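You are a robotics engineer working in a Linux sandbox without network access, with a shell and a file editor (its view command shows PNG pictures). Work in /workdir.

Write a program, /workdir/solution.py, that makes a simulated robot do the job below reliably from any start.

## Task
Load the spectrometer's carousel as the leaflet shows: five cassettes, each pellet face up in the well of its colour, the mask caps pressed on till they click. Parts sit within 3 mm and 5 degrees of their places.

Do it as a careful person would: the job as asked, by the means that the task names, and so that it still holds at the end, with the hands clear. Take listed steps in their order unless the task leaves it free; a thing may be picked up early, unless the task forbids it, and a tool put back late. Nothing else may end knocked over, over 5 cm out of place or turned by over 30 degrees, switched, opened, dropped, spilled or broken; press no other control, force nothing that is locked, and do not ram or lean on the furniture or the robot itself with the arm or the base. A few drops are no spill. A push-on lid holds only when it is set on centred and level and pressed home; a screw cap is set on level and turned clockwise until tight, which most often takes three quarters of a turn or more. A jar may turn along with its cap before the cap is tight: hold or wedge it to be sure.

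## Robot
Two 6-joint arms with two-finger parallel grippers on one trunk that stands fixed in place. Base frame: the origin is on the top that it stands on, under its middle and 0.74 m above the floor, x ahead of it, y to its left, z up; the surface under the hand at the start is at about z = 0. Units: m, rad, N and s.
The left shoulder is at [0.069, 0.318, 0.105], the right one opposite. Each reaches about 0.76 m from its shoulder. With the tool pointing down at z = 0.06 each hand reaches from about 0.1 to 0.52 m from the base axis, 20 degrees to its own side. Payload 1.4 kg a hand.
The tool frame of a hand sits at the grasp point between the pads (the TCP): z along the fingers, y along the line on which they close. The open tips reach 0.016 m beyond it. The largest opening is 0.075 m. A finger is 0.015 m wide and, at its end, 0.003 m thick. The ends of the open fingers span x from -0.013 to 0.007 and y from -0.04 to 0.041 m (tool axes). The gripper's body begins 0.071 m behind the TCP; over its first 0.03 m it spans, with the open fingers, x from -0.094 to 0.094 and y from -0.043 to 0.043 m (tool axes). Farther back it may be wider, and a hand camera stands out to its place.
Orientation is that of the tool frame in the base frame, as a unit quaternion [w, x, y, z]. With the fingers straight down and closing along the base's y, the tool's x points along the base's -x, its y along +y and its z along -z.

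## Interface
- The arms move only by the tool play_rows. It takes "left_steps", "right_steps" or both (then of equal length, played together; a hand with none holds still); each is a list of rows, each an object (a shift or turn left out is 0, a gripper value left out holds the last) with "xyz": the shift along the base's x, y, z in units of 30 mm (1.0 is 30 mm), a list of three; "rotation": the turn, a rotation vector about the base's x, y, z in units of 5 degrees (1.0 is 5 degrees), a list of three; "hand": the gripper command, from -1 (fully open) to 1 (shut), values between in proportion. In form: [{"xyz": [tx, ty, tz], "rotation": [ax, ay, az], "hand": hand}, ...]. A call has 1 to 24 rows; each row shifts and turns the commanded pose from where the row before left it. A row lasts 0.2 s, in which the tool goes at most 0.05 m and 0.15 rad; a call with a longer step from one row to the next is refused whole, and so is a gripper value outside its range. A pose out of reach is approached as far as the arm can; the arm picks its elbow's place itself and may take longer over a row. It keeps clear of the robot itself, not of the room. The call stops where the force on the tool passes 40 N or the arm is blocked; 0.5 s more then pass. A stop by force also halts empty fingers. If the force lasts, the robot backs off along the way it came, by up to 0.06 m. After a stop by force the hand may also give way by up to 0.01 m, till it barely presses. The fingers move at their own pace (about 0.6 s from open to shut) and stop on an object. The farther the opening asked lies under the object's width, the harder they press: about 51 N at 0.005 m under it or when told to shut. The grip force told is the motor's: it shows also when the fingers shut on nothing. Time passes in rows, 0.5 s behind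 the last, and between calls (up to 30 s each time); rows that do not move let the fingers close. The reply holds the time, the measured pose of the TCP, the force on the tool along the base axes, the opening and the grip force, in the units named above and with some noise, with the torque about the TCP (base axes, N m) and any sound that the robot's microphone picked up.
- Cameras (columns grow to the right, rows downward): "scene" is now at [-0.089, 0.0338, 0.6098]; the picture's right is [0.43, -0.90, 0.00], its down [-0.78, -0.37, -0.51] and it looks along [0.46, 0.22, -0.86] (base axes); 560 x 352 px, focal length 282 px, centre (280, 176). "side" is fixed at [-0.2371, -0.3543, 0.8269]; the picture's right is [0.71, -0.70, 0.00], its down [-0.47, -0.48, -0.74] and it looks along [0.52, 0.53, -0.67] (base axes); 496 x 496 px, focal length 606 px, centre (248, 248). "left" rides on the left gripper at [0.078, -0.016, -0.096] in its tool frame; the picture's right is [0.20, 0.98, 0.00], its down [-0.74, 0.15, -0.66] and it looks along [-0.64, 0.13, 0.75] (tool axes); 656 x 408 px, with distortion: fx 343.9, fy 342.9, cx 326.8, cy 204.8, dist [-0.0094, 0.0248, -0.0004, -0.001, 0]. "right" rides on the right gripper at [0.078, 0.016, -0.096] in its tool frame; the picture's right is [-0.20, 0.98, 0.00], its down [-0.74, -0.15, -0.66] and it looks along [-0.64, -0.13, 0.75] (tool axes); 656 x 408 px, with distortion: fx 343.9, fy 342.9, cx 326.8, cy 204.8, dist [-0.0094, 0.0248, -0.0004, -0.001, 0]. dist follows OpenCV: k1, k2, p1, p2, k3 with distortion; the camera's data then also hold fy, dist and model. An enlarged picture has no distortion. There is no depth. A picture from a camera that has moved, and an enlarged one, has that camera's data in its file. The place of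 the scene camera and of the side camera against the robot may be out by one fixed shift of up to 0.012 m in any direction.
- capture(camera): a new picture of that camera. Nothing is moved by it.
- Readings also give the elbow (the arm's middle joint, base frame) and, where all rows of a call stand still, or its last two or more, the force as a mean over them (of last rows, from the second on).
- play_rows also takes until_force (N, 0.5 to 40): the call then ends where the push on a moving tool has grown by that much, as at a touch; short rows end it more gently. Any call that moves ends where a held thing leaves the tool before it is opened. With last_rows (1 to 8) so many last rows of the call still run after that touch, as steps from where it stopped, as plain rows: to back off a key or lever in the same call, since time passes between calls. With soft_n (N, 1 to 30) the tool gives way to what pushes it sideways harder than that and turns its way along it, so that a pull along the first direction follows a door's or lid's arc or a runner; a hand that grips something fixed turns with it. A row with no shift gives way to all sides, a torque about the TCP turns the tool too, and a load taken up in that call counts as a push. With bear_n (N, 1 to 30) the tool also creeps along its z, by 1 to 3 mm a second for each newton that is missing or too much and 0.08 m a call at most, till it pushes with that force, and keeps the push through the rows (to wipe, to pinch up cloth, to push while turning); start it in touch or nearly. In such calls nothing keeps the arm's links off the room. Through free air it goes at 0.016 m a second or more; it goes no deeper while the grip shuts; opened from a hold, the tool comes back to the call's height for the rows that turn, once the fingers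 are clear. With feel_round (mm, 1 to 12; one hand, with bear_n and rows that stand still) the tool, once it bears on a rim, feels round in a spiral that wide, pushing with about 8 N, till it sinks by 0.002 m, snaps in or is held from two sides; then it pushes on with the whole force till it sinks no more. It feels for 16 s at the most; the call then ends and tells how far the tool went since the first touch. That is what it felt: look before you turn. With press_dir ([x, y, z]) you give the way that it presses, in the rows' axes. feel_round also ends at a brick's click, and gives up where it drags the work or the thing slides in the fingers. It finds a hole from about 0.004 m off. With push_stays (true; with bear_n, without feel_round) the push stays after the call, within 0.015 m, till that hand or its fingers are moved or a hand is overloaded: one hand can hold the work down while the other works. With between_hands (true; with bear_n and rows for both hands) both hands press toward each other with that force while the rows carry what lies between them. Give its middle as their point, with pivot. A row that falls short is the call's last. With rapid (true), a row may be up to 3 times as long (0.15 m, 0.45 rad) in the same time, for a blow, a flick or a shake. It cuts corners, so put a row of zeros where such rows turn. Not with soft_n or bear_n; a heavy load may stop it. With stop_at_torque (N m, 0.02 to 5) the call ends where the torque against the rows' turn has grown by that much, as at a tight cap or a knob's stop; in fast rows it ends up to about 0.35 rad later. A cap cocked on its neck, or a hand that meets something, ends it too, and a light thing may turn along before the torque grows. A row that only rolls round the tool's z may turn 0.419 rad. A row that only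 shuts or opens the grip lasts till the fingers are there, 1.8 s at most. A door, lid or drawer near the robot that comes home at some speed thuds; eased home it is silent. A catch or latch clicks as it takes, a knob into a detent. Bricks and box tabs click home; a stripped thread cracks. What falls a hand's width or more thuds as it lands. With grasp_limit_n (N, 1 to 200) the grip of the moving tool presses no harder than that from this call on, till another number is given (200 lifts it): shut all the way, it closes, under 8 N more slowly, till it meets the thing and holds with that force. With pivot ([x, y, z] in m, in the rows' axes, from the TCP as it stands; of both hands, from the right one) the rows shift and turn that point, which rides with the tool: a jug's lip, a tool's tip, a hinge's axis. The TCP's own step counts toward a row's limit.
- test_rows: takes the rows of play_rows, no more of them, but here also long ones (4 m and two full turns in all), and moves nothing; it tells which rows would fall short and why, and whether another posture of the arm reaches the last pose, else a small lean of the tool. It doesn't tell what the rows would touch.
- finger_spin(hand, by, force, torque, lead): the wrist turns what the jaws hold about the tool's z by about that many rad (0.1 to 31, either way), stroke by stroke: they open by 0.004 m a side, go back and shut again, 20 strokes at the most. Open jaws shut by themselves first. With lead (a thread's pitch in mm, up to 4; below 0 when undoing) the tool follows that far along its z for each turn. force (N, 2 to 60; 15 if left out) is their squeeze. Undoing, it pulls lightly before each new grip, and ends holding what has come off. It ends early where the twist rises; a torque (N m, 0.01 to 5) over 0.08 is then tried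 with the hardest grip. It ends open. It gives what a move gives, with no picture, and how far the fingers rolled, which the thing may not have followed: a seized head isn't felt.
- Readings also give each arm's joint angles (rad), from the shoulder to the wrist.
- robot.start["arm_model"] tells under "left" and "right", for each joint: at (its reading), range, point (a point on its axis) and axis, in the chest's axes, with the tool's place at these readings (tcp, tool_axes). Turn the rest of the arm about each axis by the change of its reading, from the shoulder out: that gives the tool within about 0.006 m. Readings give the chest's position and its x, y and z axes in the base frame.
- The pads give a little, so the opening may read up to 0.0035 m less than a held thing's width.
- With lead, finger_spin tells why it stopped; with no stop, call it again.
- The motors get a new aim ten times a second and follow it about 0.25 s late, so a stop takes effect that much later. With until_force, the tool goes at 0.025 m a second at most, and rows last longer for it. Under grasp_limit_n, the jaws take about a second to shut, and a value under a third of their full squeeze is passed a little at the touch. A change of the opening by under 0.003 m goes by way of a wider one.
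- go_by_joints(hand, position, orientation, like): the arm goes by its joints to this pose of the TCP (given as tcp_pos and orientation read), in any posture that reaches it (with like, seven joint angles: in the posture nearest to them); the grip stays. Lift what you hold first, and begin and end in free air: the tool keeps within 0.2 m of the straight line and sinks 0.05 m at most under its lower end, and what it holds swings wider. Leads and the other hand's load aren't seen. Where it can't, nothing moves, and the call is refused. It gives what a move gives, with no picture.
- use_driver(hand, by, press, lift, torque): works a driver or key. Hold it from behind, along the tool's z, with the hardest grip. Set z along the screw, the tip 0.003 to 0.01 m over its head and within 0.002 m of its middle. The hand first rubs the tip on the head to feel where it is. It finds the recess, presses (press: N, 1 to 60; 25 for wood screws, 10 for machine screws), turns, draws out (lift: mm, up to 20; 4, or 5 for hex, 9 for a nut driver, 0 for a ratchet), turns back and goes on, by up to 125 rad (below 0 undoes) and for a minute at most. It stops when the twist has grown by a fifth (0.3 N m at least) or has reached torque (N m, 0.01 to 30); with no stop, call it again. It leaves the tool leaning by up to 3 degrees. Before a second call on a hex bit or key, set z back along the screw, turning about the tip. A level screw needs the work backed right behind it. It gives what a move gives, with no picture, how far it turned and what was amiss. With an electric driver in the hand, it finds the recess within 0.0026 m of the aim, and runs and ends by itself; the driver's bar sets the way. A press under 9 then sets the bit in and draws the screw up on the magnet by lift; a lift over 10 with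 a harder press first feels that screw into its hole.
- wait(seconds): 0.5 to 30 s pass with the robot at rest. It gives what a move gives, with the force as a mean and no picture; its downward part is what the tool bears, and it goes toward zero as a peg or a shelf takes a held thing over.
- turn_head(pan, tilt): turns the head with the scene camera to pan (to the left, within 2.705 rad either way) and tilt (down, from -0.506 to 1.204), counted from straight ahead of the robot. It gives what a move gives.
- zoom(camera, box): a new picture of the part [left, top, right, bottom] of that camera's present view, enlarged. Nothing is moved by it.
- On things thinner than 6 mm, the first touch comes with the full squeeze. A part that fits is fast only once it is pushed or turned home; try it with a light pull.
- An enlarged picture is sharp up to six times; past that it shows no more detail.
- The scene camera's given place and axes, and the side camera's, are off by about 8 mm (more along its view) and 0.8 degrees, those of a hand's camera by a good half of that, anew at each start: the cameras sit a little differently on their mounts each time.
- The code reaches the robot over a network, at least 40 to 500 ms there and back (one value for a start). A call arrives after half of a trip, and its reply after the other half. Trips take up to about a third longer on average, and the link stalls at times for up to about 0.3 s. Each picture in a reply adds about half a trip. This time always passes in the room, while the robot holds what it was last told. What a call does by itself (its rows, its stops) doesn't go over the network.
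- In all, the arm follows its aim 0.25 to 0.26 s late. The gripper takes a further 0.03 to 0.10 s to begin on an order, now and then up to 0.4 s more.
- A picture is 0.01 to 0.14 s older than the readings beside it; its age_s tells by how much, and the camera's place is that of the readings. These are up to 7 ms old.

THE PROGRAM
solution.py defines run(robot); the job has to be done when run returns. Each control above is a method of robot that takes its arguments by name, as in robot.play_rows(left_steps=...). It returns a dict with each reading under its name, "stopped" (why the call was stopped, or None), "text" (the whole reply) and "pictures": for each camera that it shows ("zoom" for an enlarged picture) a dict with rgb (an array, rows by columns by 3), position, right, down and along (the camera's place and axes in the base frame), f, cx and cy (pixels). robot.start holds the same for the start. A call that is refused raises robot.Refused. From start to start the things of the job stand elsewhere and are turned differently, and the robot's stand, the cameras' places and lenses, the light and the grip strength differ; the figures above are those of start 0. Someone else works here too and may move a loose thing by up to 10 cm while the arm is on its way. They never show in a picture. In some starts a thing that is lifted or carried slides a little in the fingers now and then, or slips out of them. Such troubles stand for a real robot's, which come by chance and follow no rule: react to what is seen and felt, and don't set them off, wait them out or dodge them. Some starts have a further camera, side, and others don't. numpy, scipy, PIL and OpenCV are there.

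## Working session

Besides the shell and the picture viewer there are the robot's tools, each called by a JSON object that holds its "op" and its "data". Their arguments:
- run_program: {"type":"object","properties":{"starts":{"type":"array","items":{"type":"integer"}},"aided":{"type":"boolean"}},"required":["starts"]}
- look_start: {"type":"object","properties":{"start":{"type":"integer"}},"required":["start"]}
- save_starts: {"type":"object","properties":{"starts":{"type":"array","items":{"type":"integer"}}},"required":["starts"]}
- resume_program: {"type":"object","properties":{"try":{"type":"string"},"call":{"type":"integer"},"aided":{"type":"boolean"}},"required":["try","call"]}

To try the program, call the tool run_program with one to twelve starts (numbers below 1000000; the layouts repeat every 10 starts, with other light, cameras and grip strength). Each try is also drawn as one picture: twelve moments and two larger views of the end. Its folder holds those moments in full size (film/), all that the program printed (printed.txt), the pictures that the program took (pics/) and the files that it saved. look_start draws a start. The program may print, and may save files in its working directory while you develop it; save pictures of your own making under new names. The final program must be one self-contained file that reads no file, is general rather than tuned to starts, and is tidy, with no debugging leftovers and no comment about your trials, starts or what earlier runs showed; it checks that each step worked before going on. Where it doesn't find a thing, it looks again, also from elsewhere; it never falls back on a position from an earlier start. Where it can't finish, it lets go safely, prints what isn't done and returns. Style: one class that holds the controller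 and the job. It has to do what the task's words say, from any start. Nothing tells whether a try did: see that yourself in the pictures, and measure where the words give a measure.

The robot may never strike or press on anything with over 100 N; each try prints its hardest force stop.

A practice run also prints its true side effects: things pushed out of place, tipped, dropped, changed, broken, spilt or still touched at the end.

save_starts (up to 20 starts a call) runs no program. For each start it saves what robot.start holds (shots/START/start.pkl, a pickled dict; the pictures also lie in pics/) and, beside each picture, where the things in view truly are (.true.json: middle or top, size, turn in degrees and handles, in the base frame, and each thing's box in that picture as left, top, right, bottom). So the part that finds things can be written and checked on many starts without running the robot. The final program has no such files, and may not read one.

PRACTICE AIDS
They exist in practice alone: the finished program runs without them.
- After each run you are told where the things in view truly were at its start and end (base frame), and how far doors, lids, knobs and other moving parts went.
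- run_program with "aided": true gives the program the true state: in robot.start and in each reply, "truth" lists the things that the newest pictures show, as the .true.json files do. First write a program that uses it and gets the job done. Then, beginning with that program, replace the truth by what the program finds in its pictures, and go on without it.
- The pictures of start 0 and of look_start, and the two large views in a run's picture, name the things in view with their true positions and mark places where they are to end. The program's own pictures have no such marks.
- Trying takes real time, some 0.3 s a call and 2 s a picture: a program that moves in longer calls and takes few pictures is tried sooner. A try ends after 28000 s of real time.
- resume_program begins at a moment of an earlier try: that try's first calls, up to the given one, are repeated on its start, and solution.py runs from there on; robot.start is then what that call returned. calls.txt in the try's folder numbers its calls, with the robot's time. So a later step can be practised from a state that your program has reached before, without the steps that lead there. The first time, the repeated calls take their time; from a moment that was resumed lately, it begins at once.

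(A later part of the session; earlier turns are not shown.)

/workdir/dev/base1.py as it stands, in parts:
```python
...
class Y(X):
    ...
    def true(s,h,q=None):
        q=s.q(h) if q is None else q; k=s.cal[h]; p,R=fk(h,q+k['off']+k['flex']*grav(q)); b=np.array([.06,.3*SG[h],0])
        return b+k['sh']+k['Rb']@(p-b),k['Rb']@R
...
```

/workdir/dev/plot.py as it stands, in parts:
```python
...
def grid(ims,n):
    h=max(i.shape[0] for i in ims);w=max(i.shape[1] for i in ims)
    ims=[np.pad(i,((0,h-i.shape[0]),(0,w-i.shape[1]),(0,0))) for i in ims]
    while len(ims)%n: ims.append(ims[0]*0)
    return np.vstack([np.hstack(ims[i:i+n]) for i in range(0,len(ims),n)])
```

```bash
cd /workdir/dev; cat base0.py base1.py e4.py
```

```text
import numpy as np, cv2, pickle
from scipy.spatial.transform import Rotation as Rot
def rx(a): c,s=np.cos(a),np.sin(a); return np.array([[1,0,0],[0,c,-s],[0,s,c]])
def ry(a): c,s=np.cos(a),np.sin(a); return np.array([[c,0,s],[0,1,0],[-s,0,c]])
def rz(a): c,s=np.cos(a),np.sin(a); return np.array([[c,-s,0],[s,c,0],[0,0,1]])
SG={'left':1,'right':-1}
LO=np.array([-2.58,-1.536,0.035,-1.536,-1.536,-2.059]);HI=np.array([2.58,2.059,3.054,1.536,1.536,2.059])
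def fk(h,a):
    A=rz(a[0]); p=np.array([.06,.3*SG[h],.105])+A@[.02,0,0]
    R=A@ry(a[1]); p=p+R@[0,0,.264]
    R=R@ry(a[2]); p=p+R@[-.06,0,.245]
    R=R@ry(a[3]); p=p+R@[0,0,.074]
    R=R@rx(a[4])@rz(a[5]); return p+R@[.044,0,.1663],R
def ik(h,p,R):
    W=p-R@[.044,0,.1663]-[.06,.3*SG[h],.105]
    az=np.arctan2(W[1],W[0]); M=rz(-az)@R
    g=-np.arcsin(np.clip(M[1,2],-1,1)); pit=np.arctan2(M[0,2],M[2,2])%(2*np.pi); roll=np.arctan2(M[1,0],M[1,1])
    if pit>5: pit-=2*np.pi
    r=np.hypot(W[0],W[1])-.02-.074*np.sin(pit); z=W[2]-.074*np.cos(pit)
    L1,L2=.264,np.hypot(.06,.245); c=(r*r+z*z-L1*L1-L2*L2)/(2*L1*L2)
    if abs(c)>1: return None
    b=np.arccos(c); q2=np.arctan2(r,z)-np.arctan2(L2*np.sin(b),L1+L2*c); q3=b+np.arctan2(.06,.245)
    a=np.array([az,q2,q3,pit-q2-q3,g,roll])
    return a if (a>=LO).all() and (a<=HI).all() else None
def canon(h,q):
    s=-SG[h]; return np.array([s*q[0],q[1],q[3],q[4],s*(q[5]-np.pi/2),s*q[6]])
def uncanon(h,a):
    s=-SG[h]; return [float(v) for v in (s*a[0],a[1],0,a[2],a[3],s*a[4]+np.pi/2,s*a[5])]
def quat(R): x,y,z,w=Rot.from_matrix(R).as_quat(); return [float(w),float(x),float(y),float(z)]
def mat(q): return Rot.from_quat([q[1],q[2],q[3],q[0]]).as_matrix()
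class X:
    def __init__(s,robot):
        s.robot=robot; s.r=robot.start; s.log=[]
        s.cmd={h:s.pose(h) for h in SG}
    def pose(s,h): return np.array(s.r[h+'_tcp_pos']),mat(s.r[h+'_orientation'])
    def q(s,h): return canon(h,s.r[h+'_joint angles'])
    def rows(s,h,poses,hand=None,**kw):
        rows=[]; p0,R0=s.cmd[h]
        for p,R in poses:
            row={'xyz':((p-p0)/.03).tolist(),'rotation':(Rot.from_matrix(R@R0.T).as_rotvec()/np.radians(5)).tolist()}
            if hand is not None: row['hand']=hand
            rows.append(row); p0,R0=p,R
        for i in range(0,len(rows),24):
            s.r=s.robot.play_rows(**{h+'_steps':rows[i:i+24]},**kw)
            if s.r['stopped']: print('STOP',s.r['stopped']); break
        s.cmd[h]=(p0,R0)
        for l in s.r['text'].split('\n'):
            if 'joints allow' not in l and (':' not in l or not any(l.startswith(k) for k in ['clock','left_','right_','chest','head pan'])): print('  |',l)
    def line(s,h,p,R=None,step=.03,hand=None,**kw):
        p0,R0=s.cmd[h]; R=R0 if R is None else R; p=np.array(p,float)
        w=Rot.from_matrix(R@R0.T).as_rotvec()
        n=int(max(1,np.ceil(np.linalg.norm(p-p0)/step),np.ceil(np.linalg.norm(w)/.12)))
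        s.rows(h,[(p0+(p-p0)*t,Rot.from_rotvec(w*t).as_matrix()@R0) for t in np.arange(1,n+1)/n],hand,**kw)
    def joints(s,h,a,hand=None):
        a0=ik(h,*s.cmd[h]); a0=s.q(h) if a0 is None else a0
        n=1
        while True:
            P=[fk(h,a0+(a-a0)*t) for t in np.arange(n+1)/n]
            if all(np.linalg.norm(u[0]-v[0])<.04 and Rot.from_matrix(u[1]@v[1].T).magnitude()<.13 for u,v in zip(P,P[1:])): break
            n+=1
        s.rows(h,P[1:],hand)
    def err(s,h):
        p,R=s.pose(h); return np.round((p-s.cmd[h][0])*1e3,1),np.round(np.degrees(Rot.from_matrix(R@s.cmd[h][1].T).as_rotvec()),2)
    def shot(s,cam,box=None,tag=''):
        r=s.robot.zoom(camera=cam,box=[int(b) for b in box]) if box is not None else s.robot.capture(camera=cam)
        pic=dict(r['pictures']['zoom' if box is not None else cam])
        s.log.append(dict(tag=tag,cam=cam,pic=pic,r={k:v for k,v in s.r.items() if k not in('pictures','text')},truth=r.get('truth'),cmd=dict(s.cmd)))
        return pic
    def save(s):
        pickle.dump(s.log,open('log.pkl','wb'))
def proj(pic,P):
    d=np.asarray(P)-pic['position']; z=d@pic['along']
    return np.stack([pic['cx']+pic['f']*(d@pic['right'])/z,pic['cy']+pic.get('fy',pic['f'])*(d@pic['down'])/z],-1)
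def tool(az,tilt,roll=0): return rz(az)@ry(np.pi-tilt)@rz(roll)
CAM={'left':np.array([.078,-.016,-.096]),'right':np.array([.078,.016,-.096])}
def hop(x,h,a,lift=.2):
    up=ik(h,*x.cmd[h]); up=x.q(h) if up is None else up; up[1]-=lift; x.joints(h,up)
    up=a.copy(); up[1]-=lift; x.joints(h,up)
    x.joints(h,a)
np.set_printoptions(precision=1,suppress=True,linewidth=180)
def rv(w): return Rot.from_rotvec(w).as_matrix()
def grav(a):
    s2=np.sin(a[1]); s3=np.sin(a[1]+a[2]-.24); s4=np.sin(a[1]+a[2]+a[3])
    t4=.12*.9*s4; t3=t4+.252*1.6*s3; t2=t3+.264*2.9*s2
    return np.array([0,t2,t3,t4,0,0])*9.8
CAL0=dict(off=np.array([.9,.04,.88,11.17,8.13,-3.42])/200,flex=np.array([0,1.04,1.35,14.98,0,0])/1e3,sh=np.array([16.5,5.34,-2.78])/1e3,Rb=rv(np.array([1.2,-2.52,.9])/200))
NOCAL=dict(off=np.zeros(6),flex=np.zeros(6),sh=np.zeros(3),Rb=np.eye(3))
class Y(X):
    def __init__(s,robot,cal=CAL0):
        X.__init__(s,robot); s.c={h:s.q(h) for h in SG}; s.cal={'left':cal,'right':NOCAL}; s.rec=[]
    def true(s,h,q=None):
        q=s.q(h) if q is None else q; k=s.cal[h]; p,R=fk(h,q+k['off']+k['flex']*grav(q)); b=np.array([.06,.3*SG[h],0])
        return b+k['sh']+k['Rb']@(p-b),k['Rb']@R
    def solve(s,h,p,R):
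        k=s.cal[h]; b=np.array([.06,.3*SG[h],0]); a=ik(h,b+k['Rb'].T@(p-b-k['sh']),k['Rb'].T@R)
        return None if a is None else a-k['off']-k['flex']*grav(a)
    def az(s,h,p): d=np.array(p[:2])-[.06,.3*SG[h]]-s.cal[h]['sh'][:2]; return np.arctan2(d[1],d[0])
    def lag(s,q):
        g=abs(grav(q)); return np.array([.007,.005+.0027*g[1],.006+.0024*g[2],.018,.016,.011])
    def send(s,h,C,hand=None,tag='',**kw):
        P=[];c=s.c[h]
        for d in C:
            n=1
            while True:
                Q=[fk(h,c+(d-c)*t) for t in np.arange(n+1)/n]
                if all(np.linalg.norm(u[0]-v[0])<.045 and Rot.from_matrix(u[1]@v[1].T).magnitude()<.14 for u,v in zip(Q,Q[1:])): break
                n+=1
            P+=Q[1:]; c=d
        q0=s.q(h); s.cmd[h]=fk(h,s.c[h]); s.rows(h,P,hand,**kw); s.c[h]=c
        s.rec.append(dict(tag=tag,c=c,q0=q0,q=s.q(h),n=len(P),r={k:v for k,v in s.r.items() if k not in('pictures','truth')}))
    def follow(s,h,Q,hand=None,tag='free',**kw):
        q=s.q(h); off=s.c[h]-q; C=[]
        for d in Q:
            mv=abs(d-q)>.0015; off=np.where(mv,np.sign(d-q)*s.lag(d),off if len(Q)>1 else 0); q=np.where(mv,d,q); C.append(q+off)
        s.send(h,C+[C[-1]]*(2 if abs(Q[-1]-s.q(h)).max()>.03 else 1),hand,tag,**kw); s.rec[-1]['goal']=Q[-1]
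    def jmove(s,h,a,hand=None):
        q=s.q(h); n=int(np.ceil(abs(a-q).max()/.1)); s.follow(h,[q+(a-q)*t for t in np.arange(1,n+1)/n],hand)
    def lmove(s,h,p,R=None,step=.03,hand=None,**kw):
        p0,R0=s.true(h); R=R0 if R is None else R; w=Rot.from_matrix(R@R0.T).as_rotvec(); p=np.array(p)
        n=int(max(1,np.ceil(np.linalg.norm(p-p0)/step),np.ceil(np.linalg.norm(w)/.1)))
        Q=[s.solve(h,p0+(p-p0)*t,rv(w*t)@R0) for t in np.arange(1,n+1)/n]
        assert all(q is not None for q in Q),'no ik'
        s.follow(h,Q,hand,**kw)
    def jac(s,h,q,pt=np.zeros(3)):
        p,R=s.true(h,q); J=np.zeros((6,6))
        for j in range(6):
            p2,R2=s.true(h,q+np.eye(6)[j]*1e-5); J[:3,j]=(p2+R2@pt-p-R@pt)/1e-5; J[3:,j]=Rot.from_matrix(R2@R.T).as_rotvec()/1e-5
        return J
    def settle(s,h,p,tol=.0006,n=5,js=[1,3,4]):
        o=[]
        for i in range(n+1):
            e=p-s.true(h)[0]; o.append(e*1e3)
            if np.linalg.norm(e)<tol or i==n: break
            q=s.q(h); J=s.jac(h,q)[:3][:,js]; d=np.zeros(6); d[js]=np.linalg.solve(J.T@J+np.eye(len(js))*.03**2,J.T@e); s.follow(h,[q+d],tag='settle')
        print('  settle',*o)
    def grip(s,h,w,n=1,**kw): s.send(h,[s.c[h]]*n,hand=float(1-2*w/.075),tag='grip',**kw)
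    def show(s,h,tag=''):
        p,R=s.true(h); print(tag,'p',p*1e3,'tilt %.1f'%np.degrees(np.arccos(-R[2,2])),'lag',(s.c[h]-s.q(h))*1e3,'F',s.r[h+'_ft_force'],'op',s.r[h+'_opening'],s.r[h+'_finger_force'],'t',s.r['clock'])
    def truth(s,p):
        T=s.r.get('truth') or []
        if T: t=min(T,key=lambda t:np.linalg.norm(np.array(t['centre'])-p)); print('   truth',t['name'],t['centre'],t['tilt'],t['foot_top_z'])
    def sync(s,h,q):
        p,R=fk(h,q); s.r=s.robot.go_by_joints(hand=h,position=p.tolist(),orientation=quat(R),like=uncanon(h,q)); s.c[h]=q.copy(); s.show(h,'sync')
    def side(s,p,size=.07,tag=''):
        pic=s.robot.start['pictures']['side']; u=proj(pic,p)+[2,-4]; k=max(42,pic['f']*size/np.linalg.norm(p-np.array(pic['position']))); s.shot('side',[u[0]-k,u[1]-k,u[0]+k,u[1]+k],tag)
    def save(s): X.save(s); pickle.dump(s.rec,open('rec.pkl','wb'))
def run(robot):
    x=Y(robot); h='left'; th=.35
    x.sync(h,x.solve(h,np.array([.25,.55,.13]),tool(.9,th)))
    well=np.array([.3718,.3411])
    for name,xy,dia,tip,seat,entry in [('body',(.3042,.4713),.052,.013,.022,.030),('sup',(.3087,.5481),.039,.032,.025,.054),('pel',(.2421,.0462),.032,.0055,.061,.064),('cap',(.1447,.1748),.055,.014,.046,.054)]:
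        print('=====',name)
        R=tool(x.az(h,xy)+(-.9 if name=='cap' else 0),th); tcp=np.r_[xy,tip]-R@[-.003,0,.016]
        x.jmove(h,x.solve(h,np.r_[tcp[:2],.13],R),hand=1-2*min(.075,dia+.018)/.075)
        x.lmove(h,tcp+[0,0,.04],R); x.shot(h,tag='above')
        x.lmove(h,tcp,R,step=.01); x.settle(h,tcp); x.show(h,'at'); x.shot(h,tag='at')
        x.grip(h,0); x.show(h,'closed'); p,R=x.true(h); foot=R.T@(np.r_[xy,0]-p)
        x.lmove(h,np.r_[p[:2],.125],R); x.show(h,'lifted')
        R=tool(x.az(h,well),th); tcp=np.r_[well,0]-R@foot
        x.jmove(h,x.solve(h,np.r_[tcp[:2],.125],R))
        top=max(entry,.072 if name=='cap' else 0)
        x.lmove(h,tcp+[0,0,top+.004],R,step=.01); x.settle(h,tcp+[0,0,top+.004]); x.show(h,'hover'); x.shot(h,tag='hover'); x.truth(np.r_[well,top+.01]); x.side(np.r_[well,.06],tag='hover')
        for z in list(np.arange(top,seat,-.004))+[seat,seat-.002]:
            x.lmove(h,tcp+[0,0,z],R,step=.002,tag='ins'); p,Rn=x.true(h); print('  z',round(z*1e3,1),(p+Rn@foot-np.r_[well,0])*1e3,x.r[h+'_ft_force'],(x.c[h]-x.q(h))*1e3)
        if name=='cap':
            q=x.q(h); J=x.jac(h,q,foot)[:3]; K=np.array([80,80,80,10,10,10.])
            x.shot(h,tag='prepress'); x.truth(np.r_[well,.06])
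            for F in (4,8,12,16,20,25,30):
                q=x.q(h); x.send(h,[q+J.T@[0,0,-F]/K],tag='press'); p,Rn=x.true(h); print('  F',F,(p+Rn@foot-np.r_[well,0])*1e3,x.r[h+'_ft_force'],(x.c[h]-x.q(h))*1e3)
                if 'click' in x.r['text']: print(x.r['text']); break
            x.shot(h,tag='pressed'); x.truth(np.r_[well,.06])
        x.send(h,[x.q(h)]); x.grip(h,min(.075,dia+.012)); x.show(h,'open')
        p,R=x.true(h); x.lmove(h,p+[0,0,.04],R,step=.01); x.shot(h,tag='after'); x.truth(np.r_[well,seat+.01]); x.side(np.r_[well,.06],tag='after')
        x.lmove(h,np.r_[p[:2],.13],R); x.save()
```

View /workdir/start0/pics/000_scene.png

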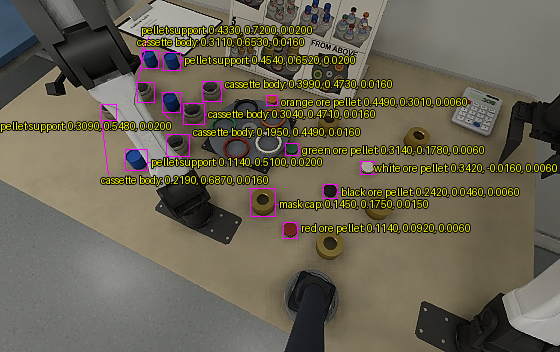

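View /workdir/start0/pics/000_side.png

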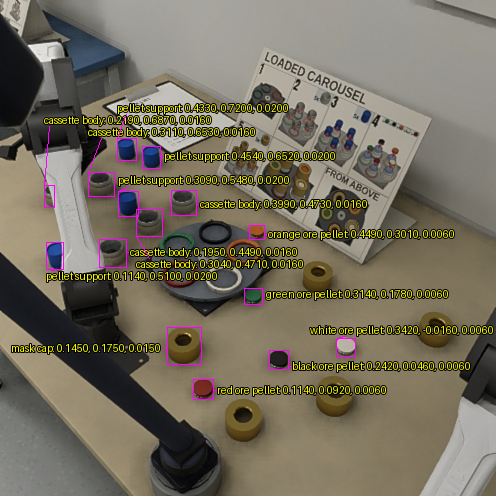

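View /workdir/m.png

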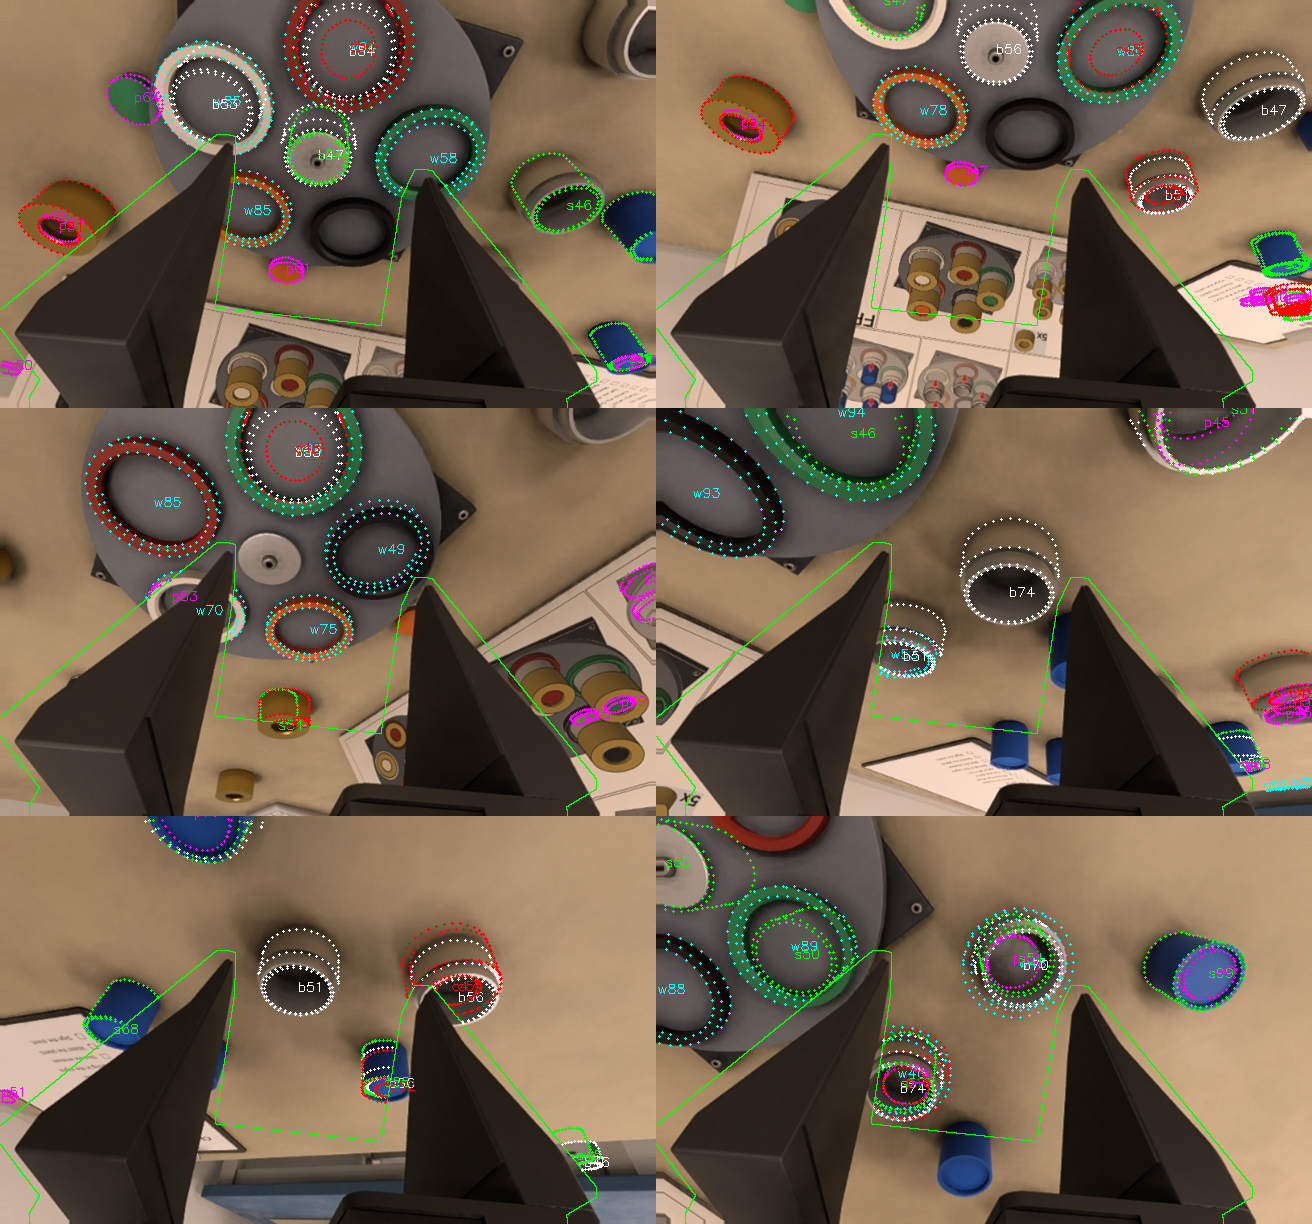

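```bash
cd /workdir/dev; cat lay.py plot.py sh.py e6.py; ls ../shots/0 ../shots/0/pics; ls ../runs/010_start0 ../runs/009_start0; python3 -c "
import json;print(json.dumps(json.load(open('../shots/0/pics/000_scene.true.json')))[:1500])"
```

```text
import pickle,numpy as np,cv2,json,glob
from base0 import *
from plot import grid
ims=[]
for i in range(10):
    s=pickle.load(open('../shots/%d/start.pkl'%i,'rb')); p=s['pictures']['scene']
    k=.004; X,Y=np.meshgrid(np.arange(1.1,-.5,-k),np.arange(1.2,-1.2,-k),indexing='ij')
    P=np.dstack([X,Y,0*X]); u=proj({a:np.array(b) for a,b in p.items() if a!='model'},P).astype(np.float32); u[((P-p['position'])@p['along'])<0]=-1
    im=cv2.remap(p['rgb'][:,:,::-1].copy(),u[...,0],u[...,1],cv2.INTER_LINEAR)
    px=lambda x,y:(int((1.2-y)/k),int((1.1-x)/k))
    T={}
    for f in glob.glob('../shots/%d/pics/*.true.json'%i)+glob.glob('../shots/%d/pics/*.true.json'%(i+10)):
        for t in json.load(open(f))['things']: T[tuple(t['centre'][:2])]=t['name']
    for c,n in T.items(): cv2.circle(im,px(*c),6,{'cassette body':(255,255,255),'pellet support':(255,128,0),'mask cap':(0,255,255)}.get(n,(255,0,255)),1)
    for y in(.3,-.3):
        cv2.circle(im,px(.06,y),3,(0,0,255),-1); cv2.circle(im,px(.06,y),int(.68/k),(0,0,255),1)
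    cv2.putText(im,'%d n=%d'%(i,len(T)),(5,20),0,.6,(0,255,0),2); ims.append(im)
cv2.imwrite('../m.png',grid(ims,3))
import cv2,numpy as np
def plot(series,w=620,h=220,title='',xy=False):
    im=np.full((h,w,3),255,np.uint8)
    if not xy: series=[(np.arange(len(s)),np.asarray(s)) for s in series]
    xs=np.concatenate([s[0] for s in series]);ys=np.concatenate([s[1] for s in series])
    x0,x1,y0,y1=xs.min(),xs.max()+1e-9,ys.min(),ys.max()+1e-9
    f=lambda x,y:(int(45+(x-x0)/(x1-x0)*(w-55)),int(h-20-(y-y0)/(y1-y0)*(h-35)))
    for y in np.linspace(y0,y1,5):
        cv2.line(im,f(x0,y),f(x1,y),(225,225,225)); cv2.putText(im,'%.3g'%y,(0,f(x0,y)[1]+4),0,.38,(0,0,0))
    for x in np.linspace(x0,x1,6): cv2.putText(im,'%.3g'%x,(f(x,y0)[0]-15,h-4),0,.38,(0,0,0))
    for s,c in zip(series,[(255,0,0),(0,0,255),(0,160,0),(200,0,200),(0,160,200),(0,0,0)]*9):
        P=[f(a,b) for a,b in zip(*s)]
        for u,v in zip(P,P[1:]): cv2.line(im,u,v,c,1,cv2.LINE_AA)
        for u in P: cv2.circle(im,u,2,c,-1)
    cv2.putText(im,title,(50,12),0,.45,(0,0,0)); return im
def grid(ims,n):
    h=max(i.shape[0] for i in ims);w=max(i.shape[1] for i in ims)
    ims=[np.pad(i,((0,h-i.shape[0]),(0,w-i.shape[1]),(0,0))) for i in ims]
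    while len(ims)%n: ims.append(ims[0]*0)
    return np.vstack([np.hstack(ims[i:i+n]) for i in range(0,len(ims),n)])
import sys,glob,cv2
sys.path.insert(0,'/workdir/dev')
from plot import grid
d=glob.glob('/workdir/runs/%s*'%sys.argv[1])[0]; a=int(sys.argv[2]); b=int(sys.argv[3]); n=int(sys.argv[4]) if len(sys.argv)>4 else 3
F=[f for f in sorted(glob.glob(d+'/pics/*.png'),key=lambda f:int(f.split('/')[-1].split('_')[0])) if a<=int(f.split('/')[-1].split('_')[0])<=b]
ims=[]
for f in F:
    im=cv2.imread(f); im=cv2.resize(im,None,fx=408/im.shape[0],fy=408/im.shape[0]); cv2.putText(im,f.split('/')[-1][:-4],(5,18),0,.6,(0,255,255),2); ims.append(im)
im=grid(ims,n); s=min(1,1500/im.shape[1]); cv2.imwrite('/workdir/m.png',cv2.resize(im,None,fx=s,fy=s,interpolation=cv2.INTER_AREA))
def where(x,p):
    T=x.r; t=min(T['truth'],key=lambda t:np.linalg.norm(np.array(t['centre'][:2])-p[:2])); return np.array(t['centre']),t['tilt']
def run(robot):
    x=Y(robot); h='left'
    x.sync(h,x.solve(h,np.array([.25,.55,.13]),tool(.9,.35)))
    x.r=robot.turn_head(pan=1.3,tilt=.6); sc=x.shot('scene')
    def look(p):
        u=proj(sc,p); x.shot('scene',[u[0]-50,u[1]-38,u[0]+50,u[1]+25])
    for name,xy,dia,tip,H,dest,depth in [('sup',(.2807,.7689),.039,.02,.039,(.09,.885),.003),('body',(.2192,.6869),.052,.012,.032,(.09,.885),.005),('pel',(.2421,.0462),.032,.007,.011,(.09,.875),0)]:
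        print('=====',name); th=.52
        R=tool(x.az(h,xy),th); tcp=np.r_[xy,tip]-R@[-.003,0,.016]
        x.jmove(h,x.solve(h,np.r_[tcp[:2],.13],R),hand=1-2*min(.075,dia+.018)/.075)
        x.lmove(h,tcp,R,step=.02); x.settle(h,tcp,.0015,2); x.grip(h,0); p,R=x.true(h); foot=R.T@(np.r_[xy,0]-p)
        x.lmove(h,p+[0,0,.06],R); R=tool(x.az(h,dest),th); tcp=np.r_[dest,0]-R@foot
        x.jmove(h,x.solve(h,tcp+[0,0,.06],R)); x.lmove(h,tcp,R,step=.015); x.grip(h,.075); x.lmove(h,tcp+[0,0,.06],R); x.shot(h)
        az=x.az(h,dest); out=rz(az)[:,0]; R=tool(az,1.13,np.pi/2); off=R@[-.003,0,.016]+[0,0,-.003]
        x.jmove(h,x.solve(h,np.r_[dest,.1]-off,R),hand=1); x.shot(h); x.r=robot.wait(seconds=.5); c,t=where(x,np.array(dest))
        for along,press in [(-.008,0),(0,.005),(.010,.005)]:
            p=np.r_[c[:2],H-depth]+out*along-off
            x.lmove(h,p+[0,0,.012],R); x.settle(h,p+[0,0,.012],.0015,2); x.lmove(h,p-[0,0,press],R,step=.004); x.show(h,'down'); print('   tip z',(x.true(h)[0]+off)[2]*1e3)
            look(np.r_[c[:2],H]); x.shot(h)
            for k in range(1,5):
                x.lmove(h,p-[0,0,press]-out*.008*k,R,step=.004); d,t=where(x,c); print('  drag',k*8,'tip',(x.true(h)[0]+off-np.r_[c[:2],0])*1e3,'part',(d-c)*1e3,t,x.r[h+'_ft_force'])
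                if t>12: break
            look(np.r_[c[:2],H])
            if t>12: x.lmove(h,p-[0,0,press],R,step=.004)
            x.lmove(h,x.true(h)[0]+[0,0,.03],R); c,t=where(x,c); print(' after',c,t)
            if t>12: break
        x.save(); x.lmove(h,x.true(h)[0]+[0,0,.05],R)
        if t>12: return
        if name=='pel': break
        R=tool(x.az(h,c),th); tcp=np.r_[c[:2],tip]-R@[-.003,0,.016]
        x.jmove(h,x.solve(h,np.r_[tcp[:2],.11],R),hand=-1); x.lmove(h,tcp,R,step=.02); x.grip(h,0); x.lmove(h,tcp+[0,0,.06],R)
        dest=(.3,.83) if name=='sup' else (.33,.745); R2=tool(x.az(h,dest),th); tcp=np.r_[dest,tip]-R2@[-.003,0,.016]
        x.jmove(h,x.solve(h,tcp+[0,0,.06],R2)); x.lmove(h,tcp,R2,step=.015); x.grip(h,.075); x.lmove(h,tcp+[0,0,.07],R2)
../shots/0:
pics
start.pkl

../shots/0/pics:
000_left.json
000_left.png
000_left.true.json
000_right.json
000_right.png
000_right.true.json
000_scene.json
000_scene.png
000_scene.true.json
000_side.json
000_side.png
000_side.true.json
../runs/009_start0:
calls.txt
film.png
log.pkl
printed.txt
rec.pkl
solution.py

../runs/010_start0:
calls.txt
film
film.png
log.pkl
pics
printed.txt
rec.pkl
solution.py
{"time_s": 0.0, "things": [{"name": "cassette body", "centre": [0.195, 0.449, 0.016], "size": [0.052, 0.052, 0.032], "yaw": 84.0, "tilt": 0, "foot_top_z": [0.0, 0.032], "box": [166, 134, 189, 156]}, {"name": "pellet support", "centre": [0.309, 0.548, 0.02], "size": [0.039, 0.039, 0.039], "yaw": -110.0, "tilt": 0, "foot_top_z": [0.0, 0.039], "box": [162, 92, 180, 112]}, {"name": "red ore pellet", "centre": [0.114, 0.092, 0.006], "size": [0.032, 0.032, 0.011], "yaw": -127.0, "tilt": 0, "foot_top_z": [0.0, 0.011], "box": [283, 222, 297, 238]}, {"name": "cassette body", "centre": [0.311, 0.653, 0.016], "size": [0.052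, 0.052, 0.032], "yaw": -99.0, "tilt": 0, "foot_top_z": [0.0, 0.032], "box": [137, 82, 154, 102]}, {"name": "pellet support", "centre": [0.454, 0.652, 0.02], "size": [0.039, 0.039, 0.039], "yaw": -24.0, "tilt": 0, "foot_top_z": [0.0, 0.039], "box": [163, 52, 180, 70]}, {"name": "white ore pellet", "centre": [0.342, -0.016, 0.006], "size": [0.032, 0.032, 0.011], "yaw": -166.0, "tilt": 0, "foot_top_z": [0.0, 0.011], "box": [360, 161, 374, 174]}, {"name": "cassette body", "centre": [0.219, 0.687, 0.016], "size": [0.052, 0.052, 0.032], "yaw": -163.0, "tilt": 0, "foot_top_z": [0.0, 0.032], "box": [101, 104, 116, 120]}, {"name": "pellet support", "centre": [0.114, 0.51, 0.02], "size": [0.039, 0.039, 0.039], "yaw": 167.0, "tilt": 0, "foot_top_z": [0.0, 0.039], "box": [125, 149, 147, 170]}, {"name": "orange ore pellet", "centre": [0.449, 0.301, 0.006], "size": [0.032, 0.032, 
```

```bash
cd /workdir/dev; python3 lay.py; python3 -c "
import cv2,sys
sys.path.insert(0,'.')
from plot import grid
ims=[cv2.imread('../shots/%d/pics/000_scene.png'%i) for i in range(12)]
cv2.imwrite('../s.png',grid(ims,3))"
```

```text
(no output)
```

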